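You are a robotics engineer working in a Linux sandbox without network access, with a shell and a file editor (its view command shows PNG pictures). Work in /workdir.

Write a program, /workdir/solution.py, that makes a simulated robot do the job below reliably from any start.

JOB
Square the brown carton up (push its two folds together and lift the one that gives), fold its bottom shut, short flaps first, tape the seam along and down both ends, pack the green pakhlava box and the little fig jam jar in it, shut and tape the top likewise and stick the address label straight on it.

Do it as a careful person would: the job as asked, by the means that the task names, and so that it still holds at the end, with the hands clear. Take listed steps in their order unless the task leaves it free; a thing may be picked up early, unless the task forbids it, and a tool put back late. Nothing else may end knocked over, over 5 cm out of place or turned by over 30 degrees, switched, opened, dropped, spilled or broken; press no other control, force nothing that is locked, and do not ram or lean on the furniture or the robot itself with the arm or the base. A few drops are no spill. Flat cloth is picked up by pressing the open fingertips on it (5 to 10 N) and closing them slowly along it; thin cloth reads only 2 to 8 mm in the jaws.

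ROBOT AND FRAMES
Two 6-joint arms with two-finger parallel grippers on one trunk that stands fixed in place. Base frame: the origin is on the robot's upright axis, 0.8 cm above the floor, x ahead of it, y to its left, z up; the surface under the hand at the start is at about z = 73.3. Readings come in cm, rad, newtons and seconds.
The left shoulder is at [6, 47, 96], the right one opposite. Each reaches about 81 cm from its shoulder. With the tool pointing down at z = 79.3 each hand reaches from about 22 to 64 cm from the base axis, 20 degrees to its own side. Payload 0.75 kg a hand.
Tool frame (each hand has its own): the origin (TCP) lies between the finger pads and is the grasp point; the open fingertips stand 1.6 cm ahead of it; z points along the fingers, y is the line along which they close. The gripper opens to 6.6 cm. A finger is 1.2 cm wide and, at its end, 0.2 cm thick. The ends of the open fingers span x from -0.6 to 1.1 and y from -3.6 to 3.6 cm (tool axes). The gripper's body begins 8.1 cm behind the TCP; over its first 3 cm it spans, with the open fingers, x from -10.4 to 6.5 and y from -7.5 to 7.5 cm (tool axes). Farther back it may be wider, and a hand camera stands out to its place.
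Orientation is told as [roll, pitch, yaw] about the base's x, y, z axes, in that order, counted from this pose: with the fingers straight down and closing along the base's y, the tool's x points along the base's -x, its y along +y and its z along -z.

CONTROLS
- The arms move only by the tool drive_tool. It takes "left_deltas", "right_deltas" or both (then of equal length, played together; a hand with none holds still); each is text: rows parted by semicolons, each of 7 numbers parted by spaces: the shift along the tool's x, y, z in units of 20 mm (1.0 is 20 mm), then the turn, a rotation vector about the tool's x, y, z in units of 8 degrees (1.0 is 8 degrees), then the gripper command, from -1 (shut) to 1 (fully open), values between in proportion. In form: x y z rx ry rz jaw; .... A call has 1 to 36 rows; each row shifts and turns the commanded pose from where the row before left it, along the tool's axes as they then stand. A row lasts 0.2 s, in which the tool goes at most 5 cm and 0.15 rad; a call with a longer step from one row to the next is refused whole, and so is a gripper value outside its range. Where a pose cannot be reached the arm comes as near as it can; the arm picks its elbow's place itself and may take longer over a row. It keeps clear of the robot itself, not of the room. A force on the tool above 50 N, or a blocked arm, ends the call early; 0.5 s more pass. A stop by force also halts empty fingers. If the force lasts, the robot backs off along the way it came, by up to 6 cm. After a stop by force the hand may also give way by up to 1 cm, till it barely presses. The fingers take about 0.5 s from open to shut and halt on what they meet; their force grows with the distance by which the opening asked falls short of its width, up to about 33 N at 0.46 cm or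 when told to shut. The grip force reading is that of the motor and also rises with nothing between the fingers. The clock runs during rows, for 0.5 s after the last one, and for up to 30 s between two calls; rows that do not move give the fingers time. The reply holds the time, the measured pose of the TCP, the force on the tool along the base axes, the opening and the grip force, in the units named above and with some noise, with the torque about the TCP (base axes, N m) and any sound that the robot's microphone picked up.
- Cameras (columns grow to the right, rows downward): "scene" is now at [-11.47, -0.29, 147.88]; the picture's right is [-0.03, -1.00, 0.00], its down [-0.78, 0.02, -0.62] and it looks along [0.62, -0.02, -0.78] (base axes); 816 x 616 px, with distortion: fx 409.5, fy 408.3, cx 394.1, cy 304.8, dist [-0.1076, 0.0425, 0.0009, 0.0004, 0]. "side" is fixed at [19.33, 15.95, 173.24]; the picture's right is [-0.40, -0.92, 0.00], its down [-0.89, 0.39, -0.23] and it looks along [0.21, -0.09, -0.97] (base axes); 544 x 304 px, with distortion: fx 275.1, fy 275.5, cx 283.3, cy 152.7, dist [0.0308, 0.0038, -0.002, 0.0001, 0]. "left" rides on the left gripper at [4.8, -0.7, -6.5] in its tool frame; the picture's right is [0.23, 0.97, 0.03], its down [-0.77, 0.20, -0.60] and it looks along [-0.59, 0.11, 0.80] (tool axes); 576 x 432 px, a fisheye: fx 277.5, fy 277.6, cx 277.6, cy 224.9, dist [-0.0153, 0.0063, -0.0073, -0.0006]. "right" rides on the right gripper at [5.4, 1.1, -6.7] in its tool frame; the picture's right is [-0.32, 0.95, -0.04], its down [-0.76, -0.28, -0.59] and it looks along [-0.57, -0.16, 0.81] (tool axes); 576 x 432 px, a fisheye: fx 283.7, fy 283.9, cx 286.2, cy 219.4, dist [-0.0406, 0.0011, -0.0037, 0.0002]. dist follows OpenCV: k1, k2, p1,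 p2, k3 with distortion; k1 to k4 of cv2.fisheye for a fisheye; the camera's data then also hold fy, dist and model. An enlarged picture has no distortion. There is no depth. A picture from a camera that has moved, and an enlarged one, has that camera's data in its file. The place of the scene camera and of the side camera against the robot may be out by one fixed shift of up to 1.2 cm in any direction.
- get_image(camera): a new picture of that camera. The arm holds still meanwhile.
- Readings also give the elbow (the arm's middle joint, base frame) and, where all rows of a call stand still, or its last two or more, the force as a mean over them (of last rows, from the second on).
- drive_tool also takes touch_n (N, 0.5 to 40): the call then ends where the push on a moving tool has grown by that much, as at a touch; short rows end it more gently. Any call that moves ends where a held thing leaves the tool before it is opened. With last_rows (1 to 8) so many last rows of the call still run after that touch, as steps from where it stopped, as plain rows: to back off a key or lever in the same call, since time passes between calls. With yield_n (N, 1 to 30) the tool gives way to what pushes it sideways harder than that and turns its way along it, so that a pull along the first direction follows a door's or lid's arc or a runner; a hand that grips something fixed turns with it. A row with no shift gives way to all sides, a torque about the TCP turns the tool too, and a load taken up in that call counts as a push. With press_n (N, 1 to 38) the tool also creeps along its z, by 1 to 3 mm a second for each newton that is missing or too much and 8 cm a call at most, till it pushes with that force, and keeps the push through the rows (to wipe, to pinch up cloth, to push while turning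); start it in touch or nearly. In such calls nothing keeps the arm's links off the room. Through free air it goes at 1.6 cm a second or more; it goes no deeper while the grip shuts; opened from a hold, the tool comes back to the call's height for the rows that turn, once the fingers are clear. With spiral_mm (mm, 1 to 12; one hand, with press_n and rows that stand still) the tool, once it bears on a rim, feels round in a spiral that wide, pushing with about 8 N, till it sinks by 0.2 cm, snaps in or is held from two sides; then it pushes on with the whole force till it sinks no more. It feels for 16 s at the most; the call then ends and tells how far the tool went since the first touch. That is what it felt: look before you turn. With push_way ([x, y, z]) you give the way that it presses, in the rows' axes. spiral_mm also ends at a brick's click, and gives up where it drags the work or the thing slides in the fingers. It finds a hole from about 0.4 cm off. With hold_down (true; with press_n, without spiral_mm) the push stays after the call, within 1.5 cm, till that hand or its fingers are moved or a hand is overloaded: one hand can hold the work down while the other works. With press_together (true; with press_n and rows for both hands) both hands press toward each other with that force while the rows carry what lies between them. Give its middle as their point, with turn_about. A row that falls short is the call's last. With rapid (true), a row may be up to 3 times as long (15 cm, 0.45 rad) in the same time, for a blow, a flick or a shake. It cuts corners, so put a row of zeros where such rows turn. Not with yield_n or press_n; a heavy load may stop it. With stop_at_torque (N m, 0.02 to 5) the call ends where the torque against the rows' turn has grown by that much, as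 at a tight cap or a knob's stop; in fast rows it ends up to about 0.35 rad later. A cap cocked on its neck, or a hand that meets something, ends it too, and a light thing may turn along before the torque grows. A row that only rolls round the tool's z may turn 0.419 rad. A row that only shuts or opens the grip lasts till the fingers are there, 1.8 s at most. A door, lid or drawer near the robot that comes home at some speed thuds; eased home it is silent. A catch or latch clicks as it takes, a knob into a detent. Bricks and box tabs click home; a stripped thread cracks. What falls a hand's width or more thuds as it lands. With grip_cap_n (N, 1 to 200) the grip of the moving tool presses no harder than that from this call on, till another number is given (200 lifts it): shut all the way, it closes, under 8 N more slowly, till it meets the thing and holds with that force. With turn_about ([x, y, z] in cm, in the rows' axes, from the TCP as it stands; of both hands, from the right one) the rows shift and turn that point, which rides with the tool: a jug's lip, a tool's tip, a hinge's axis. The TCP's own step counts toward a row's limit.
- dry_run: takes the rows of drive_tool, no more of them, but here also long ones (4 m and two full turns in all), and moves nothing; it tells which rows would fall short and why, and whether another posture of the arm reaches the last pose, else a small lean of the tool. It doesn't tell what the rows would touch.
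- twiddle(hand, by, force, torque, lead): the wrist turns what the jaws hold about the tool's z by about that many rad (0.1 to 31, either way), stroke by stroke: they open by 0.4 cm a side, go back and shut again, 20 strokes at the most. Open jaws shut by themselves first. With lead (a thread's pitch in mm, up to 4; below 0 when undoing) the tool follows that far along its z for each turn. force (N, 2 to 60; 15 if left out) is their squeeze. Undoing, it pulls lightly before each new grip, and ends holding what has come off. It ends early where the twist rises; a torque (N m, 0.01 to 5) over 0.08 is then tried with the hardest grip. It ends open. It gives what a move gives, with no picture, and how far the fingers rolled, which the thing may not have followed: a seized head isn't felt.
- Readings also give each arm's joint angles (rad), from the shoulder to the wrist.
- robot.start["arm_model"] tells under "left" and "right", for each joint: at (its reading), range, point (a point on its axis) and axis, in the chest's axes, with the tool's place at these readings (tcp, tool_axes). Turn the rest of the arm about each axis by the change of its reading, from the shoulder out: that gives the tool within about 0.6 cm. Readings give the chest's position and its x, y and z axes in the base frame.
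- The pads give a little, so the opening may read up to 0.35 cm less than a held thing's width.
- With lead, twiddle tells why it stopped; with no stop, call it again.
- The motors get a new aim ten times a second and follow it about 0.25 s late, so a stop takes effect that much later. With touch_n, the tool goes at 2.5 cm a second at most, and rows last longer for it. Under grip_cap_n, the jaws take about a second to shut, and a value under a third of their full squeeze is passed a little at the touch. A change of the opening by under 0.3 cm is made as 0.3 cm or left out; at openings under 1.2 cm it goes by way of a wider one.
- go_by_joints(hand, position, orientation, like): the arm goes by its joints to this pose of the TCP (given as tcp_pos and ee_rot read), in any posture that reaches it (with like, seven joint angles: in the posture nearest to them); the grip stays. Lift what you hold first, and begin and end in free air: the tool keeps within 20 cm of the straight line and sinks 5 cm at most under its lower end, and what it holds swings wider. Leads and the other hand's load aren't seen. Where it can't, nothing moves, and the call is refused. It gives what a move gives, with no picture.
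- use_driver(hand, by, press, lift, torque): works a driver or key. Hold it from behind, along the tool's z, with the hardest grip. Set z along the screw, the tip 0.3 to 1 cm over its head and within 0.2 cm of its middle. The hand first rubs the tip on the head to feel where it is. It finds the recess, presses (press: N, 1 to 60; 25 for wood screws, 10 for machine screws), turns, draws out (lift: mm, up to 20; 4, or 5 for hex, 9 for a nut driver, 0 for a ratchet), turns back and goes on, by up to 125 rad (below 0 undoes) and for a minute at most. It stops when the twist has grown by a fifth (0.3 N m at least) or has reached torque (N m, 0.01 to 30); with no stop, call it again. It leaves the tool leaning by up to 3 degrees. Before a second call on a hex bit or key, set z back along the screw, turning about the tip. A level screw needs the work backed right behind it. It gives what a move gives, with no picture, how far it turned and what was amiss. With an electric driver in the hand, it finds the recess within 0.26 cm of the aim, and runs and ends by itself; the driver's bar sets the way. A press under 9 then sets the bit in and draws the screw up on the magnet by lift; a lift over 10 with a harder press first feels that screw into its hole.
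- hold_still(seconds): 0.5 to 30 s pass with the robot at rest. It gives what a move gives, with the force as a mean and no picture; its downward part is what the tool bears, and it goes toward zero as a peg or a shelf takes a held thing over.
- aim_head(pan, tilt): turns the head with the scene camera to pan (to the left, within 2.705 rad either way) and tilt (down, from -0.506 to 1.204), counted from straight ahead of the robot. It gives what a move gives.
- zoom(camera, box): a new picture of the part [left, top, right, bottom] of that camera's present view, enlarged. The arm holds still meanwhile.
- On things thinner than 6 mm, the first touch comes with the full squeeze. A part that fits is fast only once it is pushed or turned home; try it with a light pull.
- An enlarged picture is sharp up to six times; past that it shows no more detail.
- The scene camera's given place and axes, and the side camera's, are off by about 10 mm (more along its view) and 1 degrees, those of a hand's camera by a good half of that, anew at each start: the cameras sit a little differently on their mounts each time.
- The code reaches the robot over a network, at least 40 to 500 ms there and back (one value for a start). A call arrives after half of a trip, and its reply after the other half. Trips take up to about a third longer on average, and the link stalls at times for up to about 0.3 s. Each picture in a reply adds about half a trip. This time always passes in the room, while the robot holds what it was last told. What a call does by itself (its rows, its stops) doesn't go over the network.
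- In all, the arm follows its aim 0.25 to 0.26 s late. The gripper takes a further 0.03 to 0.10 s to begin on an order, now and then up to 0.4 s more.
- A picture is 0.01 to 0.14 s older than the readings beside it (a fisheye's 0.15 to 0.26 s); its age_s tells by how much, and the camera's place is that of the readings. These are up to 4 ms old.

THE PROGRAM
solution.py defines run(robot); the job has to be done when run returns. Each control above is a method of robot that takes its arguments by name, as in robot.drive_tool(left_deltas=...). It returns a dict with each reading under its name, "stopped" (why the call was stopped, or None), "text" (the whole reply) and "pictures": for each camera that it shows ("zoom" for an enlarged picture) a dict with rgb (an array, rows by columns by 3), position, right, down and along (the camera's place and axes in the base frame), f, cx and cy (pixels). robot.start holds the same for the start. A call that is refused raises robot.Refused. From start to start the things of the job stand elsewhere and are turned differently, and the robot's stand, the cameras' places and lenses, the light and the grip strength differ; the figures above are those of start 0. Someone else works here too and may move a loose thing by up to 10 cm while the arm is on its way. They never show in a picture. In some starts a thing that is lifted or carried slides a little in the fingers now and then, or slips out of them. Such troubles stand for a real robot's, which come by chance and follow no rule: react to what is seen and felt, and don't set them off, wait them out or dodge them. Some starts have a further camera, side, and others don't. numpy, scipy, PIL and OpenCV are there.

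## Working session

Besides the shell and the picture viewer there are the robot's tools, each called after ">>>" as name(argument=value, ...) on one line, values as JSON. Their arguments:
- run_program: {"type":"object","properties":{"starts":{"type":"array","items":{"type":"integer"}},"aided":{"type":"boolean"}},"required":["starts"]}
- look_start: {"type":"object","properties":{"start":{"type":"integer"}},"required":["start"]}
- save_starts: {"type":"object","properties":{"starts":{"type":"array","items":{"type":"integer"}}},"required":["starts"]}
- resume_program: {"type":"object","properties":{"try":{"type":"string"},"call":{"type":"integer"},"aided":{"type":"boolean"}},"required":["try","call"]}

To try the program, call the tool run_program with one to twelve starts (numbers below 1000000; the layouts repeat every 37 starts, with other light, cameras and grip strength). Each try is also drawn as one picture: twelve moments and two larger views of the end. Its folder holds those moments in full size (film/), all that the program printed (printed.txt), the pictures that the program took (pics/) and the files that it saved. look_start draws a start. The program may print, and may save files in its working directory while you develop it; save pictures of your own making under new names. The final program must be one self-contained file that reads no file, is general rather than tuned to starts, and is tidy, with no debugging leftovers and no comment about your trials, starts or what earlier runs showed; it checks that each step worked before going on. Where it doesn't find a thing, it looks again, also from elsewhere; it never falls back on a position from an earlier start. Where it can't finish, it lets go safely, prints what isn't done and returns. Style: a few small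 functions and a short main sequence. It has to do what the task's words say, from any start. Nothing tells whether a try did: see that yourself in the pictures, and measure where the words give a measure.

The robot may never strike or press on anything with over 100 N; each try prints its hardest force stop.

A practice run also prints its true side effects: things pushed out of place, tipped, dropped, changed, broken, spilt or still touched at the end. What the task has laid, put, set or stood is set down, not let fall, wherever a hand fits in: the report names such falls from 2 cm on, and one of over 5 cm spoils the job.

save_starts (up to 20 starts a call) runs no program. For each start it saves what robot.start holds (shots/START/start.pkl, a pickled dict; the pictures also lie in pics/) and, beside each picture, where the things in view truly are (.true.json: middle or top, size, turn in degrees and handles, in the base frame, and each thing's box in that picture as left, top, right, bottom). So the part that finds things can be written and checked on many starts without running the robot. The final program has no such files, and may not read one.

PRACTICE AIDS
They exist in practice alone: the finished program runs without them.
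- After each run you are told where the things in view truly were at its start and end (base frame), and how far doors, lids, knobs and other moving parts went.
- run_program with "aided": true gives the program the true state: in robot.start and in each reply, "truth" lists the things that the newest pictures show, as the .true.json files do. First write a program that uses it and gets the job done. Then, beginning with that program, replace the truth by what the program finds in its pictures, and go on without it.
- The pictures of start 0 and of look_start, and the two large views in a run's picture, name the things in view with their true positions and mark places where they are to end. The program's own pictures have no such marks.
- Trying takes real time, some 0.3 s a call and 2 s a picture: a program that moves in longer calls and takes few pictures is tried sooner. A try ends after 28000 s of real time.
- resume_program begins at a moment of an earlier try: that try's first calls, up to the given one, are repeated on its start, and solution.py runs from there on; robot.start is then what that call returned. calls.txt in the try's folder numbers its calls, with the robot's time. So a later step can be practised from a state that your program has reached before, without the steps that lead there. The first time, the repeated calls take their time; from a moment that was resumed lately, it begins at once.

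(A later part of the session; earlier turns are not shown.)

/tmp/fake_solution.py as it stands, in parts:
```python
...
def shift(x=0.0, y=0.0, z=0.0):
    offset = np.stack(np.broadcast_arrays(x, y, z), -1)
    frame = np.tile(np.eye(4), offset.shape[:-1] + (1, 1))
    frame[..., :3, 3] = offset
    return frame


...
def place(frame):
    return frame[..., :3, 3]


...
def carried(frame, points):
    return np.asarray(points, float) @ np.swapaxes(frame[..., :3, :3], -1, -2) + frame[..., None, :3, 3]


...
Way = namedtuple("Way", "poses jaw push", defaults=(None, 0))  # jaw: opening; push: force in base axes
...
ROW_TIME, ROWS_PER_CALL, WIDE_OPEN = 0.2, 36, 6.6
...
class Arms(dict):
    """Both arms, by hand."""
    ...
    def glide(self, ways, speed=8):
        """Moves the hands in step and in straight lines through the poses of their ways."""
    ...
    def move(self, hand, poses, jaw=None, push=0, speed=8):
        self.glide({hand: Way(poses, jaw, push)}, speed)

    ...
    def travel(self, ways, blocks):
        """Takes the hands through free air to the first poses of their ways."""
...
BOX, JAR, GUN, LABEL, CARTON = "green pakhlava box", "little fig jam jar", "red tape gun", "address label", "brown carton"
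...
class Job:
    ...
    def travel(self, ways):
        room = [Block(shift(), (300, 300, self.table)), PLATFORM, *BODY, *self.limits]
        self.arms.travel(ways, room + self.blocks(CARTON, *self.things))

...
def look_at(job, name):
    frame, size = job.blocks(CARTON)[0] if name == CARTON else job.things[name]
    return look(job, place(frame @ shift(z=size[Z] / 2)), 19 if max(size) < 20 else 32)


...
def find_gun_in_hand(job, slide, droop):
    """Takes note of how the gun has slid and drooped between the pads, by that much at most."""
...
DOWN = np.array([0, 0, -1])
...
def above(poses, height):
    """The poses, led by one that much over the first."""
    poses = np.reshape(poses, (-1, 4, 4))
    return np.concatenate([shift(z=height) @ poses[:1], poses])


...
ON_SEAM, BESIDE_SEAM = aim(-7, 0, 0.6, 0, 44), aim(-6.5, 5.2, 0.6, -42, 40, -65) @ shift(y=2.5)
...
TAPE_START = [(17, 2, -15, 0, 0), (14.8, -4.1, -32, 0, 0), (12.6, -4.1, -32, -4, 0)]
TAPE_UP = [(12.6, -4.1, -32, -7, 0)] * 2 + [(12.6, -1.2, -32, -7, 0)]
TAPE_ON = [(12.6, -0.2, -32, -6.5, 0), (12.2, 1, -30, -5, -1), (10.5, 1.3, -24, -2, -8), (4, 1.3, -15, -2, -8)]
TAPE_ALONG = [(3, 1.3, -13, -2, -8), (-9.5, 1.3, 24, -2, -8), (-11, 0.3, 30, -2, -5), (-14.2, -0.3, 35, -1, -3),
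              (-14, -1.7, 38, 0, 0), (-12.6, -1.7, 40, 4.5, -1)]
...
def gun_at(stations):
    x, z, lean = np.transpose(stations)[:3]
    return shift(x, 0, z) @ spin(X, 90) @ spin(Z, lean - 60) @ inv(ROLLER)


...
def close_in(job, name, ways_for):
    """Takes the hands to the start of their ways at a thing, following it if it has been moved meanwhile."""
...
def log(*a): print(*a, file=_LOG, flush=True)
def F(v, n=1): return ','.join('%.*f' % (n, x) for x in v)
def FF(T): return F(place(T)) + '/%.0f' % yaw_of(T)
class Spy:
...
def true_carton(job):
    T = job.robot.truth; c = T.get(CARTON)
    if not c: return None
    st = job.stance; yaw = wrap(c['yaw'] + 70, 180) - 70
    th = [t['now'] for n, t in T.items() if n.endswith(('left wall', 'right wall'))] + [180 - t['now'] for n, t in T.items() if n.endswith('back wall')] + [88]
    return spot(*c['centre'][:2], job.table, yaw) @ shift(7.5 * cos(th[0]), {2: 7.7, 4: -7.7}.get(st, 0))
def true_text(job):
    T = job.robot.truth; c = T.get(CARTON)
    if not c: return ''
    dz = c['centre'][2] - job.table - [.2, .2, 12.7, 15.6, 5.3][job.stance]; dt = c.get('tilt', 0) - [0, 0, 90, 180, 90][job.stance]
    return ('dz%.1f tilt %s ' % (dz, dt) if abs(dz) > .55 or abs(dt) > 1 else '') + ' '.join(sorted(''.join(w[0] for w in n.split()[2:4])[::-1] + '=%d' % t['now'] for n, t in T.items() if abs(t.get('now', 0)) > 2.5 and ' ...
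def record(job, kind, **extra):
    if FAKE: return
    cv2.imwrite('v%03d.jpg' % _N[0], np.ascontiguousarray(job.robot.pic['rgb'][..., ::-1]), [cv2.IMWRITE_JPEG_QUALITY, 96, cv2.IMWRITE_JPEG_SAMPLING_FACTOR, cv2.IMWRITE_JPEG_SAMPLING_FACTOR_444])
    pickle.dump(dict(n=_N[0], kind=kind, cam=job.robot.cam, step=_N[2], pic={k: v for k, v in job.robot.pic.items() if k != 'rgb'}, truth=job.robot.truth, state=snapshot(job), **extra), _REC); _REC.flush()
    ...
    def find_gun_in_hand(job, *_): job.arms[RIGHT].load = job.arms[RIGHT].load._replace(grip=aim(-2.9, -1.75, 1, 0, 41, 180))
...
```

```bash
cd /workdir && cat src/a_geometry.py src/z_dev.py build.py; cat sm.sh lg.sh
```

```text
"""Erects, packs, tapes and labels a carton with two arms.

Lengths are in cm, angles in degrees, forces in newtons; poses are 4 x 4 matrices, alone or stacked.
A hand's pose is that of the point between its fingertips. A carton's frame has x along its
length, from the left hand's end to the right hand's, y away from the robot and z up.
"""
from collections import namedtuple
from contextlib import suppress

import cv2
import numpy as np
from numpy.linalg import inv, norm
from scipy.optimize import differential_evolution, least_squares, lsq_linear
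from scipy.spatial.transform import Rotation


class Trouble(Exception):
    """A step did not come out as it should."""


class OutOfReach(Trouble):
    """An arm could not take a pose."""


# ------------------------------------------------------------------ geometry

X, Y, Z = range(3)


def sin(angle):
    return np.sin(np.radians(angle))


def cos(angle):
    return np.cos(np.radians(angle))


def atan(y, x):
    return np.degrees(np.arctan2(y, x))


def wrap(angle, period=360):
    return (angle + period / 2) % period - period / 2


def shift(x=0.0, y=0.0, z=0.0):
    offset = np.stack(np.broadcast_arrays(x, y, z), -1)
    frame = np.tile(np.eye(4), offset.shape[:-1] + (1, 1))
    frame[..., :3, 3] = offset
    return frame


def spin(axis, angle):
    frame, i, j = np.tile(np.eye(4), np.shape(angle) + (1, 1)), (axis + 1) % 3, (axis + 2) % 3
    frame[..., i, i] = frame[..., j, j] = cos(angle)
    frame[..., j, i], frame[..., i, j] = sin(angle), -sin(angle)
    return frame


def spot(x, y, z, yaw):
    return shift(x, y, z) @ spin(Z, yaw)


def aim(x, y, z, bearing, dip, roll=0):
    """A hand at (x, y, z) that points along the bearing and down by dip, its camera underneath."""
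    return spot(x, y, z, bearing) @ spin(Y, 90 + np.asarray(dip)) @ spin(Z, roll)


def place(frame):
    return frame[..., :3, 3]


def yaw_of(frame):
    return atan(frame[..., 1, 0], frame[..., 0, 0])


def carried(frame, points):
    return np.asarray(points, float) @ np.swapaxes(frame[..., :3, :3], -1, -2) + frame[..., None, :3, 3]


def difference(goal, frame):
    """Shift and rotation vector, in base axes, that take frame to goal."""
    turn = Rotation.from_matrix(goal[..., :3, :3] @ np.swapaxes(frame[..., :3, :3], -1, -2))
    return np.concatenate([place(goal) - place(frame), turn.as_rotvec(degrees=True)], -1)


def moved(frame, step):
    result = shift(*step[:3]) @ frame
    result[:3, :3] = Rotation.from_rotvec(step[3:], degrees=True).as_matrix() @ frame[:3, :3]
    return result


def grid(*axes):
    return [values.ravel() for values in np.meshgrid(*axes)]


def corners(size):
    return np.column_stack(grid((-0.5, 0.5), (-0.5, 0.5), (0, 1))) * size


def drum(radius, bottom, top):
    angles, heights = grid(np.arange(0, 360, 15), (bottom, top))
    return np.column_stack([radius * cos(angles), radius * sin(angles), heights])


Block = namedtuple("Block", "frame size")  # stands on its frame's origin


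def clearance(balls, blocks):
    """The least gap between balls (x, y, z, radius) and blocks."""
    least = np.full(balls.shape[:-2], np.inf)
    for frame, size in blocks:
        beyond = abs(carried(inv(frame @ shift(z=size[2] / 2)), balls[..., :3])) - np.divide(size, 2)
        gaps = norm(np.maximum(beyond, 0), axis=-1) + np.minimum(beyond.max(-1), 0) - balls[..., 3]
        least = np.minimum(least, gaps.min(-1))
    return least


def balls_at(frame, balls):
    centres = carried(frame, balls[:, :3])
    return np.concatenate([centres, np.broadcast_to(balls[:, 3:], centres.shape[:-1] + (1,))], -1)


# ------------------------------------------------------------------ the arms' build

HANDS = LEFT, RIGHT = "left", "right"
SIDES = {LEFT: 1, RIGHT: -1}
SHOULDER = {LEFT: shift(6, 47, 96), RIGHT: shift(6, -47, 96)}
JOINT_SIGNS = {LEFT: np.array([-1, 1, 1, -1, 1, -1]), RIGHT: np.ones(6)}
LOWEST, HIGHEST = np.array([[-165, -95, 40, -166, -97, -166], [165, 62, 168, 166, 118, 166]])
STRIDE = 8  # the most that a joint turns in one row
UPPER_ARM, ELBOW_OFFSET, FOREARM = 30, 5.955, 30
WRIST_TO_TIPS, TIPS_TO_TCP = shift(0.35, 0, 21.52), shift(-0.35, 0, -1.55)
STIFFNESS = np.radians([70, 265, 227, 78, 45, 10.4])  # N m for each degree
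SAG = np.array([0, 0.15, 0.155, 0.57, 0.29, 0])  # degrees for each N m of weight
FRICTION = np.array([0.115, 0.17, 0.17, 0.115, 0.23, 0.14])
LOAD_FRICTION = np.array([0, 0.08, 0.08, 0.23, 0, 0])
PLATFORM = Block(shift(-12), (60, 140, 83.3))
BODY = [Block(shift(6, 47), (20, 20, 100)), Block(shift(6, -47), (20, 20, 100)), Block(shift(-18), (20, 30, 160))]
HAND_BALLS = np.array(
    [(x, y, -10, 1.3) for x in (-1.2, 0.6) for y in (-6.2, -3.7, -1.2, 1.2, 3.7, 6.2)]
    + [(5, 0, -9.6, 1.1), (-8.5, 0, -13.6, 2.9), (-1.3, 0, -13, 2.9), (-0.3, 0, -17, 3), (-0.3, 0, -21.5, 3.4)])


def hand_balls(jaw):
    fingers = [(0, side * (jaw / 2 + 0.2 * radius), -depth, radius)
               for side in (-1, 1) for depth, radius in ((0.5, 0.5), (2, 1), (4, 1.7), (6.5, 2.4))]
    return np.vstack([fingers, HAND_BALLS])


def links(hand, joints):
    """The frames of the elbow, the wrist and the fingertips."""
    q = np.moveaxis(joints, -1, 0)
    elbow = SHOULDER[hand] @ spin(Z, q[0]) @ spin(Y, q[1]) @ shift(ELBOW_OFFSET, 0, UPPER_ARM)
    wrist = elbow @ spin(Y, q[2]) @ shift(z=FOREARM)
    return elbow, wrist, wrist @ spin(Z, q[3]) @ spin(Y, q[4]) @ spin(Z, q[5]) @ WRIST_TO_TIPS


def postures(hand, pose):
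    """Both sets of joint angles for a pose, and the room that each has to spare, roughly in cm."""
    x, y, z = np.moveaxis(place(inv(SHOULDER[hand]) @ pose @ inv(WRIST_TO_TIPS)), -1, 0)
    upper, kink, span = np.hypot(UPPER_ARM, ELBOW_OFFSET), atan(ELBOW_OFFSET, UPPER_ARM), norm([x, y, z], axis=0)
    bend = np.degrees(np.arccos(np.clip((span ** 2 - upper ** 2 - FOREARM ** 2) / (2 * upper * FOREARM), -1, 1)))
    lean = atan(np.hypot(x, y), z) - atan(FOREARM * sin(bend), upper + FOREARM * cos(bend))
    w = spin(Y, -lean - bend) @ spin(Z, -atan(y, x)) @ pose
    one = np.stack([atan(y, x), lean - kink, bend + kink, atan(w[..., 1, 2], w[..., 0, 2]),
                    atan(norm(w[..., :2, 2], axis=-1), w[..., 2, 2]), atan(w[..., 2, 1], -w[..., 2, 0])], -1)
    both = np.stack([one, wrap(one * [1, 1, 1, 1, -1, 1] + [0, 0, 0, 180, 0, 180])])
    room = np.minimum(both - LOWEST, HIGHEST - both)[..., [1, 3, 4, 5]].min(-1) / 2
    return both, np.minimum(room, np.minimum(59 - span, span - 16))


def jacobian(hand, joints, point=np.eye(4)):
    poses = links(hand, joints + 0.01 * np.eye(7, 6))[2] @ point
    return poses[6], difference(poses[:6], poses[6]).T / 0.01


def past_straight_wrist(before, after):
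    """The least change to the joints by which a row has the wrist straight neither halfway nor at its end."""
    bend = next(bend for bend in (0, 0.4, -0.4, 0.8, -0.8, 1.3, -1.3) if min(abs(after[4] + bend), abs(before[4] + after[4] + bend) / 2) > 0.39)
    return bend * np.eye(6)[4]


def weight_torques(hand, joints, load):
    elbow, wrist, tips = (place(frame)[:, 2] for frame in links(hand, joints + 0.01 * np.eye(7, 6)))
    energy = 0.0981 * (0.7 * elbow + 0.92 * wrist + (0.28 + load) * tips)
    return (energy[:6] - energy[6]) / np.radians(0.01)




# ======================= DEV HOOK =======================
import pickle, traceback, time
np.set_printoptions(precision=1, suppress=True, linewidth=200)
_LOG = open('log.txt', 'w'); _REC = open('rec.pkl', 'wb'); _N = [CALL0, 0.0, '']
NAMES = 'ready survey room square t1 bshort bfar bnear blong btape t2 t3 slide spread box jar back tshort tfar tnear tlong ttape label lay press'.split()
def log(*a): print(*a, file=_LOG, flush=True)
def F(v, n=1): return ','.join('%.*f' % (n, x) for x in v)
def FF(T): return F(place(T)) + '/%.0f' % yaw_of(T)
class Spy:
    def __init__(s, r): s.r = r; s.start = r.start; s.Refused = r.Refused; s.truth = {}
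    def __getattr__(s, name):
        def f(**k):
            r = getattr(s.r, name)(**k); _N[0] += 1; _N[1] = r.get('clock', _N[1]); s.last = r
            if r.get('pictures') and name == 'zoom': s.truth = {t['name']: t for t in r.get('truth', [])}; s.pic = r['pictures']['zoom']; s.cam = k['camera']
            return r
        return f
_call = Arms.call
def call(self, control, **k):
    try: _call(self, control, **k)
    finally:
        r = self.robot.last
        who = [f for f in traceback.extract_stack() if f.name not in ('call', 'spy', 'play', 'glide', 'move', 'run', '<lambda>', 'wait', 'attempt', 'sweep')][-1]
        hs = [h for h in HANDS if h + '_deltas' in k or k.get('hand') == h]
        extra = [l for l in r['text'].split('\n') if not l.startswith(('clock', 'left_', 'right_', 'left joints', 'right joints', 'chest', 'head', 'stops so'))]
        log('  .', _N[0], '%s:%d' % (who.name, who.lineno), *['%s e=%s r%.0f F=%s w%.1f' % (h[0], F(place(self[h].at - self[h].pose)), norm(difference(self[h].at, self[h].pose)[3:]), F(r.get(h + '_ft_force', []), 0), self[h].opening) for h in hs], *([] if FAKE else extra))
        a = self[RIGHT]
        if who.name == 'roll': log('    roller', F(place(inv(JOB.rim) @ a.at @ a.nose)), 'q', F(a.measured, 0))
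        if who.name == 'open_to': log('    chord', '%.2f' % norm(place(a.at @ shift(y=-a.opening / 2) - self[LEFT].at @ shift(-0.5))))
        if _N[2] in OPT.get('trace', '').split(','):
            look_at(JOB, CARTON); record(JOB, 'trace')
            if CARTON in JOB.robot.truth: log('     ', _N[0], FF(inv(JOB.carton) @ true_carton(JOB)), true_text(JOB))
Arms.call = call
def true_carton(job):
    T = job.robot.truth; c = T.get(CARTON)
    if not c: return None
    st = job.stance; yaw = wrap(c['yaw'] + 70, 180) - 70
    th = [t['now'] for n, t in T.items() if n.endswith(('left wall', 'right wall'))] + [180 - t['now'] for n, t in T.items() if n.endswith('back wall')] + [88]
    return spot(*c['centre'][:2], job.table, yaw) @ shift(7.5 * cos(th[0]), {2: 7.7, 4: -7.7}.get(st, 0))
def true_text(job):
    T = job.robot.truth; c = T.get(CARTON)
    if not c: return ''
    dz = c['centre'][2] - job.table - [.2, .2, 12.7, 15.6, 5.3][job.stance]; dt = c.get('tilt', 0) - [0, 0, 90, 180, 90][job.stance]
    return ('dz%.1f tilt %s ' % (dz, dt) if abs(dz) > .55 or abs(dt) > 1 else '') + ' '.join(sorted(''.join(w[0] for w in n.split()[2:4])[::-1] + '=%d' % t['now'] for n, t in T.items() if abs(t.get('now', 0)) > 2.5 and 'back wall' not in n))
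def record(job, kind, **extra):
    if FAKE: return
    cv2.imwrite('v%03d.jpg' % _N[0], np.ascontiguousarray(job.robot.pic['rgb'][..., ::-1]), [cv2.IMWRITE_JPEG_QUALITY, 96, cv2.IMWRITE_JPEG_SAMPLING_FACTOR, cv2.IMWRITE_JPEG_SAMPLING_FACTOR_444])
    pickle.dump(dict(n=_N[0], kind=kind, cam=job.robot.cam, step=_N[2], pic={k: v for k, v in job.robot.pic.items() if k != 'rgb'}, truth=job.robot.truth, state=snapshot(job), **extra), _REC); _REC.flush()
def plain(v):
    if isinstance(v, Block): return ('B', v.frame, v.size)
    if isinstance(v, Load): return ('L', [plain(x) for x in v])
    if isinstance(v, dict): return {k: plain(x) for k, x in v.items() if k != 'rgb'}
    if isinstance(v, list): return [plain(x) for x in v]
    return v
def rich(v):
    if isinstance(v, tuple) and len(v) == 2 and isinstance(v[0], str): return Load(*rich(v[1]))
    if isinstance(v, tuple) and len(v) == 3 and isinstance(v[0], str): return Block(*v[1:])
    if isinstance(v, dict): return {k: rich(x) for k, x in v.items()}
    if isinstance(v, list): return [rich(x) for x in v]
    return v
def snapshot(job): return plain(dict(job={k: v for k, v in vars(job).items() if k not in ('robot', 'arms')}, arms={h: vars(a) for h, a in job.arms.items()}))
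def wrapped(name, after):
    inner = globals()[name]
    def f(*a):
        out = inner(*a)
        try: after(out, *a)
        except Exception as e: log('hook error', name, repr(e))
        return out
    globals()[name] = f
def _located(out, job, picture, model):
    q, f, v = out; record(job, model.name, frame=picture.frame, grey=picture.grey, result=out); t = job.robot.truth.get(model.name)
    T = None if not t else true_carton(job) if model.name == CARTON else spot(*t['centre'], t['yaw'])
    log(' ', _N[0], 'SEE', model.name.split()[-1], job.robot.cam[0], 'q%.2f' % q, FF(f), 'd', FF(inv(model.frame) @ f), 'v', F(v[:1] if model.name == CARTON else v * 100, 0), *(['err', F(place(f - T)[:2]) + '/%.1f' % wrap(yaw_of(f) - yaw_of(T), 180), true_text(job) if model.name == CARTON else ''] if t else []))
wrapped('locate', _located)
def _gun(out, job, *_):
    a = job.arms[RIGHT]; record(job, 'held ' + GUN); t = job.robot.truth.get(GUN); log('  gun: grip', F(place(a.load.grip)), 'dip %.0f' % atan(-a.load.grip[2, 2], a.load.grip[0, 2]), 'true', t and F(carried(inv(a.at @ inv(a.load.grip)), [t['centre']])[0] - (0, 0, 2.9)))
wrapped('find_gun_in_hand', _gun)
def _tape(out, picture, xs, zs):
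    c = [np.log(np.median(colours_at(picture, xs, y + np.linspace(-0.8, 0.8, 9), zs), 0) + 4) for y in (-4.8, 0, 4.8)]; d = c[1] - (c[0] + c[2]) / 2
    if np.size(xs) == 1 and zs[1] > -2: record(JOB, 'tape', frame=JOB.rim @ picture.frame)
    log('  TAPE %.0f' % np.mean(xs), '%.2f' % (d @ (2, -1, 0)), F(d * 100, 0), out)
wrapped('shows_tape', _tape)
def _packed(out, job, name): record(job, 'packed ' + name); log('  PACKED', out)
wrapped('is_packed', _packed)
wrapped('feeder_is_bare', lambda out, job: (record(job, 'bare'), log('  BARE', _N[0], out)))
wrapped('calibrate', lambda out, job: log('CAL cam', F(difference(job.mount, np.eye(4)), 2), *[F(a.zeros, 2) for a in job.arms.values()]))
wrapped('choose_spots', lambda out, job: log('  work', FF(job.work_spot), 'pack', FF(job.pack_spot), 'edge', FF(job.edge), 'table %.2f' % job.table, *[F(job.things[n].size) for n in (BOX, JAR)]))
wrapped('roomiest', lambda i, *rooms: log('  rooms', traceback.extract_stack()[-3].name, i, F(np.array(rooms)[:, i])))
wrapped('best_fit', lambda out, signs, shape, spans: spans == [4, 4, 30] and log('  LABEL', F(out), '%.2f' % np.average(signs, weights=shape(*out))))
_back = back_off
def back_off(job):
    import sys
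    log('RETRY', sys.exc_info()[1]); _back(job)
if FAKE:
    def find(job, name, leeway=0):
        look_at(job, name)
        if name == CARTON:
            if job.angle < 9: job.carton = true_carton(job)
            return job.carton
        if _N[2] == 'survey':
            t = job.robot.truth[name]; job.things[name] = Block(spot(*t['centre'][:2], job.table + 7.5 * (name == LABEL), t['yaw']), np.array(t['size']) * ((.83, .83, 1) if name == JAR else 1))
        return job.things[name].frame
    def find_table(job): look(job, (45, 0, 74), 9); job.table = job.robot.truth[CARTON]['foot_top_z'][0]; job.edge = spot(np.clip(place(true_carton(job))[0] - 13, 21, 31.5), -5, job.table, 0)
    def see_fingertips(picture, arm, reach): return [(t, project(picture, place(arm.at @ shift(*t)))) for t in np.array([(0, 3, 0), (0, -3, 0)])]
    _feel = feel_table
    def feel_table(job):
        t = job.table
        with suppress(Trouble): _feel(job)
        job.table = t
        rise(job, 10, LEFT)
    def find_gun_in_hand(job, *_): job.arms[RIGHT].load = job.arms[RIGHT].load._replace(grip=aim(-2.9, -1.75, 1, 0, 41, 180))
    def confirm_flaps(job, which, angle): job.upper_flaps[which] = angle
    def is_packed(job, name): job.park(); return True
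    find_stance = check_label = shows_tape = feeder_is_bare = lambda *a: True
def run(robot):
    global JOB
    spy = Spy(robot)
    if RESUME: spy.start = spy.hold_still(seconds=0.5)
    JOB = job = Job(spy); first = 0
    if RESUME:
        s = rich(pickle.loads(RESUME)); vars(job).update(s['job']); first = NAMES.index(FROM)
        job.lens['rgb'] = np.zeros((616, 816, 3), np.uint8)
        for h in HANDS: vars(job.arms[h]).update(s['arms'][h]); job.arms[h].read(spy.start)
    try:
        for name, (_, *step) in list(zip(NAMES, STEPS, strict=True))[first:]:
            _N[2] = name; log('STEP', name, _N[0], 't=%.0f' % _N[1]); pickle.dump((_N[0], snapshot(job)), open('at_%s.pkl' % name, 'wb'))
            if name == UNTIL: break
            attempt(job, *step)
        log('DONE', _N[0], 't=%.0f' % _N[1])
    except Exception as e:
        log('FAILED', _N[2], repr(e), [(f.name, f.lineno) for f in traceback.extract_tb(e.__traceback__)[1:]])
        if isinstance(e, Trouble): give_up(job)
    if not FAKE and job.carton is not None:
        look_at(job, CARTON); record(job, 'end')
"""build.py [final] | [fake] [until=STEP] [from=RUN:STEP]"""
import sys,glob,pickle
a=dict((x.split('=')+[''])[:2] for x in sys.argv[1:])
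src=''.join(open(f).read() for f in sorted(glob.glob('/workdir/src/[a-y]_*.py')))
if 'final' not in a:
    res,frm,n=None,None,0
    if 'from' in a:
        run,frm=a['from'].split(':'); d=glob.glob(f'/workdir/runs/{run}*')[0]; n,s=pickle.load(open(f'{d}/at_{frm}.pkl','rb')); res=pickle.dumps(s); print('resume',d.split('/')[-1],'call',n)
    src+=f"\nFAKE={'fake' in a}; UNTIL={a.get('until')!r}; FROM={frm!r}; CALL0={n}; OPT={a!r}\nRESUME={res!r}\n"+open('/workdir/src/z_dev.py').read()+(open('/workdir/'+a['x']).read() if 'x' in a else '')
open('/tmp/fake_solution.py' if 'fake' in a else '/workdir/solution.py','w').write(src)
#!/bin/bash
cd /workdir; python3 dev/sm.py "$@"
#!/bin/bash
# lg.sh RUN [fromstep] : short log of every start ; lg.sh RUN_startN from to : with the moves
cd /workdir
short() { sed -E 's/,7[345]\.[0-9]\//\//g; s/,-?0.0\//\//; s/(wl=[0-9]+) wr=[0-9]+/\1/; s/ bb=90 bf=90( bl=(89|90))?( br=(89|90))?//' | cut -c1-${W:-200}; }
if [ -n "$3" ]; then sed -n "/STEP $2 /,/STEP $3 /p" runs/$1*/log.txt | grep -v '^  END\| d -\?0.0,-\?0.0,-\?0.0/-\?0 ' | short; else
for d in runs/$1*; do echo "== $d"; sed -n "/STEP ${2:-square} /,\$p" $d/log.txt | grep -v '^  \. \|rooms\| d -\?0.0,-\?0.0,-\?0.0/-\?0 \|^   th \|^floor\|^  END' | short | sed -E 's/ CARTON / /; s/^STEP ([a-z0-9]+) .*/@\1/' | tr '\n' ';' | sed 's/@/\n/g; s/;  */; /g'; echo; done; fi
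```

```bash
cd /workdir && W=170 ./lg.sh 105_start38 btape t2 | grep -v "SEE\|rooms\|settle\|travel" | head -90
```

```text
STEP btape 149 t=408
  . 154 take_gun:1244 r e=0.0,0.1,0.0 r0 F=-5,0,3 w5.5
  . 155 grip:424 r e=0.0,-0.1,-0.0 r1 F=-7,0,3 w2.2
  gun: grip -2.5,-1.8,1.4 dip 43 true 0.8,0.4,0.4
  gun: grip -3.5,-1.8,1.0 dip 40 true -0.2,0.2,-0.1
  . 164 lay_tape:1300 l e=-0.2,0.6,-0.4 r2 F=-1,2,29 w6.5
  . 165 roll:1286 l e=-0.3,0.6,-0.4 r2 F=-5,6,28 w6.5 r e=-0.3,0.2,-0.4 r1 F=14,0,-2 w2.2
    roller 12.0,-0.4,-4.5 q 16,7,91,21,48,-29
  . 166 roll:1286 l e=-0.3,0.6,-0.4 r2 F=-6,11,28 w6.5 r e=-0.8,1.1,-0.5 r2 F=5,-3,-10 w2.4 heard: rip, rip
    roller 10.3,-0.4,-1.5 q 18,6,86,19,53,-24
  . 167 roll:1286 l e=-0.3,0.5,-0.3 r2 F=-1,-0,28 w6.5 r e=-0.4,0.5,-0.8 r2 F=-4,-6,-2 w2.4 heard: rip
    roller 2.6,-0.4,0.5 q 45,3,86,-20,55,11
  . 168 lay_tape:1305 l e=-0.1,0.6,-0.7 r2 F=-10,12,19 w5.2
  . 169 roll:1286 l e=-0.0,0.4,-0.8 r1 F=-5,9,19 w5.2 r e=-1.1,1.0,-1.0 r5 F=-0,4,-2 w2.3 heard: snap
    roller -13.2,0.1,-2.1 q 86,43,50,-65,91,32
  . 170 roll:1286 l e=-0.1,0.3,-0.7 r2 F=-5,8,18 w5.2 r e=1.6,-0.7,0.1 r3 F=-0,-15,-4 w2.3
    roller -11.5,0.1,-2.4 q 89,52,49,-74,94,29
  . 171 roll:1286 l e=-0.1,0.3,-0.8 r2 F=5,-3,19 w5.3 r e=1.4,-0.8,0.1 r3 F=-0,-5,-1 w2.3
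    roller -11.5,-0.1,-4.3 q 88,53,50,-73,93,30
  . 172 roll:1286 l e=-0.0,0.4,-0.8 r2 F=5,-2,18 w5.3 r e=1.5,-1.2,-0.2 r3 F=2,20,-4 w2.3
    roller -10.7,-0.2,-4.4 q 81,37,59,-57,84,34
  . 173 roll:1286 l e=-0.1,0.3,-0.8 r2 F=-2,5,18 w5.3 r e=1.2,-1.2,-0.2 r3 F=2,19,-3 w2.3
    roller -10.8,-0.4,-4.3 q 78,30,65,-52,79,36
  . 174 roll:1286 l e=-0.1,0.3,-0.8 r2 F=-2,4,18 w5.3 r e=0.9,-1.1,-0.0 r3 F=1,17,-2 w2.4
    roller -10.9,-0.5,-4.3 q 74,23,72,-47,72,37
  . 175 roll:1286 l e=-0.0,0.3,-0.7 r2 F=-1,5,18 w5.2 r e=-0.1,0.1,0.0 r1 F=-4,-14,-9 w2.2
    roller -22.7,-0.0,-2.7 q 77,26,60,-37,73,40
  . 176 roll:1286 l e=-0.0,0.3,-0.7 r2 F=-0,4,19 w5.2 r e=-0.1,0.1,-0.3 r0 F=6,15,0 w2.2
    roller -25.5,0.0,-1.1 q 73,19,66,-27,64,41
  . 177 roll:1286 l e=-0.0,0.3,-0.7 r2 F=-1,4,19 w5.2 r e=-0.1,0.1,-0.2 r1 F=8,12,2 w2.2
    roller -0.6,-0.1,7.0 q 55,7,70,-29,70,14
  . 178 lay_tape:1315 l e=-0.0,-0.2,-0.2 r0 F=11,-9,-0 w5.0
  . 180 set_down:1256 r e=0.1,0.1,0.2 r0 F=1,0,1 w2.2
  . 181 grip:424 r e=0.0,0.0,0.1 r0 F=2,1,3 w5.0
  . 182 rise:974 r e=-0.2,-0.0,-0.1 r0 F=9,0,-3 w5.0
  TAPE -8 -0.01 -1,-1,-0 False
RETRY the tape does not cover the seam
  . 188 rise:974 l e=-0.0,-0.3,0.2 r0 F=2,0,-5 w5.0
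  . 189 rise:974 r e=-0.0,0.1,-0.2 r0 F=1,-0,-5 w6.5
  . 194 take_gun:1244 r e=-0.0,0.2,0.1 r0 F=-7,-1,4 w5.6
  . 195 grip:424 r e=0.1,0.0,-0.0 r0 F=-5,0,2 w2.2
  gun: grip -2.5,-1.8,1.4 dip 43 true 0.6,0.4,0.4
  gun: grip -3.5,-1.8,0.9 dip 40 true -0.3,0.2,-0.0
  . 204 lay_tape:1300 l e=-0.5,0.5,-0.5 r2 F=-0,3,29 w6.5
  . 205 roll:1286 l e=-0.4,0.5,-0.4 r2 F=-3,4,28 w6.5 r e=-0.2,-0.1,-0.4 r1 F=12,-0,-2 w2.2
    roller 12.3,-0.5,-4.4 q 16,5,93,19,46,-26
  . 206 roll:1286 l e=-0.4,0.5,-0.5 r2 F=-6,8,27 w6.5 r e=-0.7,0.9,-0.4 r2 F=4,-3,-10 w2.4 heard: rip, rip
    roller 10.7,-0.4,-1.4 q 17,4,87,17,52,-22
  . 207 roll:1286 l e=-0.4,0.5,-0.4 r2 F=-4,7,26 w6.5 r e=-0.6,0.5,-0.5 r2 F=-5,-6,-2 w2.3 heard: rip, rip
    roller 2.6,-0.5,0.8 q 46,2,87,-22,56,14
  . 208 lay_tape:1305 l e=-0.0,0.6,-0.7 r2 F=-9,12,19 w5.2
  . 209 roll:1286 l e=0.1,0.4,-0.7 r1 F=1,2,18 w5.2 r e=-1.2,1.0,-0.4 r4 F=-0,-6,0 w2.3 heard: rip, snap
    roller -12.7,-0.0,-1.0 q 86,43,50,-66,91,31
  . 210 roll:1286 l e=0.1,0.3,-0.7 r2 F=-5,6,16 w5.2 r e=0.8,-0.5,0.4 r2 F=-1,3,-1 w2.3
    roller -12.0,-0.0,-2.1 q 89,50,50,-75,93,30
  . 211 roll:1286 l e=0.1,0.3,-0.7 r2 F=5,-2,17 w5.2 r e=0.7,-0.5,-0.0 r2 F=-2,1,-1 w2.3
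    roller -11.9,-0.4,-4.2 q 89,53,49,-73,93,30
  . 212 roll:1286 l e=0.1,0.3,-0.7 r2 F=5,-2,18 w5.2 r e=0.9,-0.9,-0.5 r3 F=0,13,-6 w2.3
    roller -11.1,-0.5,-4.5 q 81,39,54,-57,87,34
  . 213 roll:1286 l e=0.1,0.3,-0.7 r2 F=5,-2,18 w5.2 r e=0.8,-1.1,-0.1 r3 F=0,20,-2 w2.4
    roller -10.9,-0.5,-4.1 q 78,31,62,-52,81,36
  . 214 roll:1286 l e=0.1,0.3,-0.8 r2 F=-2,2,16 w5.2 r e=0.4,-0.9,-0.1 r3 F=1,20,-1 w2.4
    roller -11.1,-0.6,-4.2 q 75,24,69,-47,74,38
  . 215 roll:1286 l e=-0.0,0.2,-0.7 r2 F=-7,9,16 w5.2 r e=-0.2,0.1,-0.1 r1 F=-3,-14,-8 w2.3
    roller -22.5,-0.2,-2.6 q 77,27,57,-37,75,41
  . 216 roll:1286 l e=-0.0,0.2,-0.7 r2 F=-7,9,16 w5.2 r e=-0.2,0.2,-0.3 r1 F=3,14,0 w2.3
    roller -25.5,-0.1,-0.8 q 73,21,63,-27,66,42
  . 217 roll:1286 l e=-0.0,0.2,-0.7 r2 F=-8,8,16 w5.2 r e=-0.1,0.1,-0.2 r1 F=8,12,2 w2.3
    roller -0.5,-0.0,7.2 q 56,7,69,-30,71,16
  . 218 lay_tape:1315 l e=-0.0,-0.0,0.1 r0 F=13,-8,-0 w5.0
  . 220 set_down:1256 r e=-0.2,0.0,0.0 r0 F=0,0,1 w2.2
  . 221 grip:424 r e=-0.1,0.1,-0.1 r0 F=4,0,2 w5.0
  . 222 rise:974 r e=-0.1,0.1,-0.1 r0 F=8,1,-4 w5.0
  TAPE -8 -0.01 -1,-1,-0 False
RETRY the tape does not cover the seam
  . 228 rise:974 l e=-0.1,-0.1,0.2 r0 F=1,-0,-4 w5.0
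  . 229 rise:974 r e=-0.2,0.1,0.1 r0 F=0,0,-6 w6.5
  . 234 take_gun:1244 r e=-0.3,0.2,0.1 r0 F=-7,-0,3 w5.6
  . 235 grip:424 r e=-0.2,0.1,0.1 r1 F=-8,0,3 w2.2
  gun: grip -2.5,-1.8,1.4 dip 42 true 0.9,0.3,0.3
  gun: grip -3.8,-1.8,1.1 dip 40 true -0.4,0.2,0.0
  . 244 lay_tape:1300 l e=-0.3,0.8,-0.4 r3 F=-3,4,25 w6.4
  . 245 roll:1286 l e=-0.3,0.8,-0.4 r3 F=-4,7,26 w6.4 r e=-0.4,0.3,-0.3 r1 F=14,1,-2 w2.2
    roller 11.9,0.4,-4.3 q 18,5,91,16,48,-22
  . 246 roll:1286 l e=-0.3,0.7,-0.3 r2 F=-5,5,26 w6.4 r e=-0.7,0.9,-0.3 r2 F=5,-4,-10 w2.4 heard: rip, rip
    roller 10.5,0.4,-1.4 q 19,5,86,15,53,-19
  . 247 roll:1286 l e=-0.3,0.7,-0.3 r2 F=-4,7,25 w6.4 r e=-0.5,0.5,-0.3 r2 F=-5,-7,-2 w2.2 heard: rip, rip, rip
    roller 2.4,0.5,1.0 q 47,4,82,-23,59,15
  . 248 lay_tape:1305 l e=-0.0,0.6,-0.6 r1 F=-7,10,18 w5.2
  . 249 roll:1286 l e=-0.0,0.5,-0.6 r1 F=-8,11,17 w5.2 r e=-1.4,1.2,-0.5 r6 F=-0,-4,-4 w2.3 heard: rip, rip, rip, rip
```

```bash
cd /workdir && W=170 ./lg.sh 105_start40 btape t2 | grep -v "SEE\|rooms\|settle\|travel" | head -40; grep -h "gun: grip" runs/10[0-5]*/log.txt | awk '{print $5}' | sort -n | uniq -c | tr '\n' ';'
```

```text
STEP btape 148 t=389
  . 153 take_gun:1244 r e=0.1,-0.1,0.1 r0 F=-7,3,3 w5.5
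  . 154 grip:424 r e=0.3,-0.2,0.1 r0 F=-8,4,1 w2.2
  gun: grip -3.2,-1.8,1.0 dip 74 true 0.1,-0.1,-0.4
  gun: grip -3.2,-1.8,1.0 dip 73 true -0.0,0.0,-0.4
  . 163 lay_tape:1300 l e=-0.4,0.4,-0.2 r2 F=0,1,28 w6.5
  . 164 roll:1286 l e=-0.4,0.4,-0.3 r2 F=-3,6,29 w6.5 r e=-0.0,-0.0,-0.2 r1 F=13,-2,-6 w2.2 heard: rip
    roller 12.5,-0.1,-4.3 q 16,-0,119,-60,-21,55
  . 165 roll:1286 l e=-0.3,0.4,-0.3 r2 F=-2,3,30 w6.5 r e=-0.3,1.1,-0.0 r3 F=6,-2,-9 w2.3 heard: rip
    roller 10.8,0.3,-1.1 q 17,-3,116,-72,-20,70
  . 166 roll:1286 l e=-0.3,0.4,-0.2 r2 F=-3,6,25 w6.5 r e=-0.3,0.6,-0.1 r2 F=-2,-6,4 w2.2 heard: rip, rip, rip
    roller 2.6,0.1,1.2 q 45,-6,114,-96,14,86
  . 167 lay_tape:1305 l e=-0.0,0.5,-0.6 r1 F=-9,13,20 w5.1
  . 168 roll:1286 l e=0.1,0.4,-0.6 r1 F=-11,13,20 w5.1 r e=-0.7,0.6,-0.3 r3 F=-1,-10,2 w2.4 heard: rip, rip, rip, rip, rip
    roller -12.2,0.1,-0.6 q 85,29,85,-93,62,55
  . 169 roll:1286 l e=0.0,0.3,-0.5 r2 F=-1,2,18 w5.2 r e=0.0,-0.2,-0.1 r2 F=-2,18,-7 w2.2 heard: rip
    roller -12.8,-0.2,-2.4 q 87,40,77,-95,69,48
  . 170 roll:1286 l e=-0.0,0.2,-0.6 r2 F=6,-4,19 w5.1 r e=-0.1,-0.2,0.0 r1 F=-5,6,1 w2.2 heard: rip
    roller -12.6,-0.2,-3.9 q 87,42,78,-96,69,50
  . 171 roll:1286 l e=-0.0,0.2,-0.6 r2 F=-1,1,18 w5.2 r e=0.3,-0.5,-0.4 r1 F=-2,15,-8 w2.3 heard: snap
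    roller -11.9,-0.3,-4.2 q 82,26,91,-92,58,68
  . 172 roll:1286 l e=0.0,0.2,-0.6 r2 F=3,1,19 w5.1 r e=0.0,0.0,-0.4 r1 F=5,10,-3 w2.2
    roller -0.4,-0.1,7.4 q 55,-6,102,-68,28,53
  . 173 lay_tape:1315 l e=0.1,-0.1,-0.1 r1 F=12,-9,-1 w5.0
  . 176 set_down:1256 r e=0.2,-0.1,-0.0 r0 F=1,0,2 w2.2
  . 177 grip:424 r e=0.3,-0.1,-0.1 r0 F=2,-1,4 w5.0
  . 178 rise:974 r e=0.1,0.0,-0.2 r0 F=0,0,-6 w5.0
  TAPE -8 0.27 6,-14,-69 True
  TAPE 0 0.26 5,-15,-71 True
  TAPE 8 0.26 5,-16,-71 True
  TAPE -11 0.26 18,9,4 True
  TAPE -11 0.28 20,12,9 True
  TAPE 11 0.23 7,-8,-38 True
  TAPE 11 0.24 8,-7,-37 True
STEP t2 184 t=497
      1 38;      1 39;      8 40;      1 41;      3 42;      2 43;      2 64;      2 65;      2 68;      1 71;      3 72;      2 73;      3 74;      1 75;
```

```bash
cd /workdir && for d in runs/0[7-9]* runs/10*; do if grep -q "gun: grip" $d/log.txt 2>/dev/null; then echo "$(basename $d) $(grep 'gun: grip' $d/log.txt | awk '{print $5}' | tr '\n' ' ') | $(grep -c 'RETRY the tape' $d/log.txt)"; fi; done | tail -50; python3 - <<'E'
import pickle,glob
f=open(glob.glob('/workdir/runs/105_start38*/rec.pkl')[0],'rb')
while True:
    try: r=pickle.load(f)
    except EOFError: break
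    if r['kind'].startswith('held'): print(r['n'], r['truth'].get('red tape gun')); break
E
```

```text
076_start12 73 73 73 72 73 73  | 5
076_start3 74 73 72  | 1
076_start5 69 70 69  | 1
076_start8 65 67  | 0
077_start12 73 73  | 0
077_start13 71 73 72  | 1
077_start17 73 74 74 72  | 3
077_start19 71 71  | 1
087_start11 70 73 72  | 1
087_start14 61 66 70  | 1
087_start15 68 72  | 0
087_start16 45 50  | 0
087_start18 62 71 73  | 1
088_start0 72 72  | 0
088_start1 69 65 51 62 66  | 3
088_start17 70 73 71  | 1
088_start19 66 69 71 70  | 2
088_start6 64 66  | 0
088_start9 73 72  | 0
089_start19 68  | 0
092_start38 45 45 45 45 45 45  | 4
092_start39 72 73  | 0
092_start41 73 72  | 0
092_start47 69 70  | 0
092_start50 46 74  | 0
105_start38 43 40 43 40 42 40 42 40 42 40 40 39  | 4
105_start40 74 73 64 64  | 0
105_start42 72 72 72 71  | 0
105_start44 73 74 75 74  | 0
105_start45 40 38 68 68  | 0
105_start49 41 40 65 65  | 0
160 {'name': 'red tape gun', 'centre': [55.8, -29.4, 108.2], 'size': [30.7, 12.5, 5.8], 'yaw': 16.0, 'tilt': 123, 'foot_top_z': [92.8, 123.7], 'handles': [[49.4, -29.5, 115.3]]}
```

```bash
cd /workdir && for s in 45 49; do W=170 ./lg.sh 105_start$s btape t2 | grep "gun:\|roll" | sed -E 's/ l e=.* r e=/ r e=/; s/ q .*//' | tr '\n' ' ' | sed 's/  \. /\n/g'; echo; done; for s in 38 40 42 44 45 49; do grep -h "grasp_force\|grip" runs/105_start$s*/calls.txt | head -2 | cut -c1-200; done; ls runs/105_start38*/ | grep -v "^v[0-9]\|^at_"
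```

```text
152 take_gun:1244 r e=-0.1,0.0,0.2 r0 F=-0,-1,4 w5.6   gun: grip -2.4,-1.8,1.5 dip 40 true 0.3,0.3,0.4   gun: grip -3.0,-1.8,1.4 dip 38 true -0.1,0.3,0.3 
163 roll:1286 r e=-0.3,0.0,-0.3 r0 F=11,1,-2 w2.2     roller 12.4,-0.3,-4.4 
164 roll:1286 r e=-0.6,0.7,0.0 r1 F=7,-2,-10 w2.3 heard: rip, rip     roller 11.2,-0.2,-1.1 
165 roll:1286 r e=-0.5,0.4,-0.3 r1 F=-4,-8,-2 w2.2 heard: rip, rip, rip, rip     roller 2.8,-0.3,1.0 
167 roll:1286 r e=-1.4,0.9,0.1 r3 F=-1,-10,-2 w2.2 heard: rip, rip, rip, rip, rip     roller -12.9,-0.1,-0.3 
168 roll:1286 r e=0.1,-0.2,0.2 r2 F=-2,-8,-3 w2.2 heard: rip     roller -12.5,-0.2,-2.1 
169 roll:1286 r e=0.6,-0.5,0.1 r2 F=-2,5,-1 w2.2     roller -11.8,-0.4,-4.0 
170 roll:1286 r e=0.8,-0.7,0.2 r2 F=-0,19,-4 w2.2 heard: rip, snap     roller -11.3,-0.3,-3.8 
171 roll:1286 r e=-0.2,0.0,-0.1 r1 F=7,14,5 w2.2     roller -0.4,-0.1,7.6 

153 take_gun:1244 r e=0.0,-0.1,0.0 r1 F=-5,-0,4 w5.5   gun: grip -2.5,-1.8,1.5 dip 41 true 1.0,0.4,-0.6   gun: grip -3.2,-1.8,1.2 dip 40 true -0.1,0.3,-0.9 
165 roll:1286 r e=-0.3,0.0,-0.2 r1 F=15,0,-2 w2.2     roller 12.3,-0.5,-4.3 
166 roll:1286 r e=-0.6,0.6,-0.1 r2 F=7,-3,-8 w2.2 heard: rip, rip     roller 11.3,-0.5,-1.2 
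167 roll:1286 r e=-0.4,0.4,-0.3 r2 F=-3,-7,-1 w2.2 heard: rip, rip, rip     roller 2.9,-0.3,1.0 
169 roll:1286 r e=-0.4,0.5,0.2 r2 F=1,-14,1 w2.2 heard: rip, rip, rip, rip     roller -11.8,0.3,0.1 
170 roll:1286 r e=0.2,-0.2,0.5 r2 F=-2,3,-1 w2.2 heard: rip     roller -12.7,-0.1,-1.9 
171 roll:1286 r e=-0.1,-0.3,0.4 r1 F=-4,5,2 w2.2     roller -12.7,-0.5,-3.7 
172 roll:1286 r e=0.2,-0.5,-0.2 r2 F=-4,9,-6 w2.2 heard: rip     roller -12.0,-0.5,-4.1 
173 roll:1286 r e=0.0,-0.4,-0.2 r2 F=-1,22,-2 w2.2 heard: snap     roller -12.1,-0.7,-4.1 
174 roll:1286 r e=0.1,0.2,-0.2 r0 F=6,12,4 w2.2     roller -0.4,0.3,7.5 
calls.txt
film
film.png
log.txt
pics
printed.txt
rec.pkl
solution.py
```

```bash
cd /workdir && cat > dev/x106.py <<'E'

_c2 = Arms.call
def call2(self, control, **k):
    _c2(self, control, **k)
    if any(f.name == 'roll' for f in traceback.extract_stack()):
        a = self[RIGHT]; look_at(JOB, CARTON); record(JOB, 'trace'); t = JOB.robot.truth.get(GUN)
        G = inv(a.at @ inv(a.load.grip))
        log('    T', _N[0], 'roller', F(place(inv(JOB.rim) @ a.at @ a.nose)), t and F(carried(G, [t['centre']])[0] - (0, 0, 2.9)), t and F(carried(G, t['handles'])[0] - (-8.9, -1.75, 2.9)), true_text(JOB), FF(inv(JOB.carton) @ true_carton(JOB)))
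Arms.call = call2
def lay_tape(job):
    def roll(stations, speed=4):
        push = np.array(stations)[:, 3:] @ seam[:3, [X, Z]].T
        arms.glide({RIGHT: Way(seam @ gun_at(stations) @ arm.load.grip, push=push),
                    LEFT: Way([arms[LEFT].pose] * len(push), push=18 * DOWN - push * (0.5, 0.5, 0))}, speed)
        return place(inv(seam) @ arm.at @ arm.nose)[[X, Z]] - stations[-1][:2]

    def to_seam(_):
        return {RIGHT: Way(job.rim @ gun_at(TAPE_START + TAPE_ON + TAPE_ALONG) @ arm.load.grip),
                LEFT: Way(job.rim @ above(ON_SEAM, 7), WIDE_OPEN)}

    arms, arm = job.arms, job.arms[RIGHT]
    close_in(job, CARTON, to_seam)
    for slide, droop in ((0, 50), (2.5, 20)):
        find_gun_in_hand(job, slide, droop)
        job.travel(to_seam(job.carton))
    arms.move(LEFT, job.rim @ above(ON_SEAM, 6), push=np.outer([0, 18], DOWN), speed=6)
    seam = job.rim
    seam = seam @ shift(0.7 * roll(TAPE_START, 3)[0])
    roll(TAPE_UP, 3)
    roll(TAPE_ON[:2])
    roll(TAPE_ON[2:3])
    for f in (8, 12, 16, 20):
        roll([(8, 1.3, -20, -2, -f)])
    for f in (16, 8, 12, 20):
        roll([(4, 1.3, -15, -2, -f)])
    raise RuntimeError
E
python3 build.py from=105_start38:btape x=dev/x106.py; ls -d runs/105_start38*
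```

```text
resume 105_start38 call 149
runs/105_start38
```

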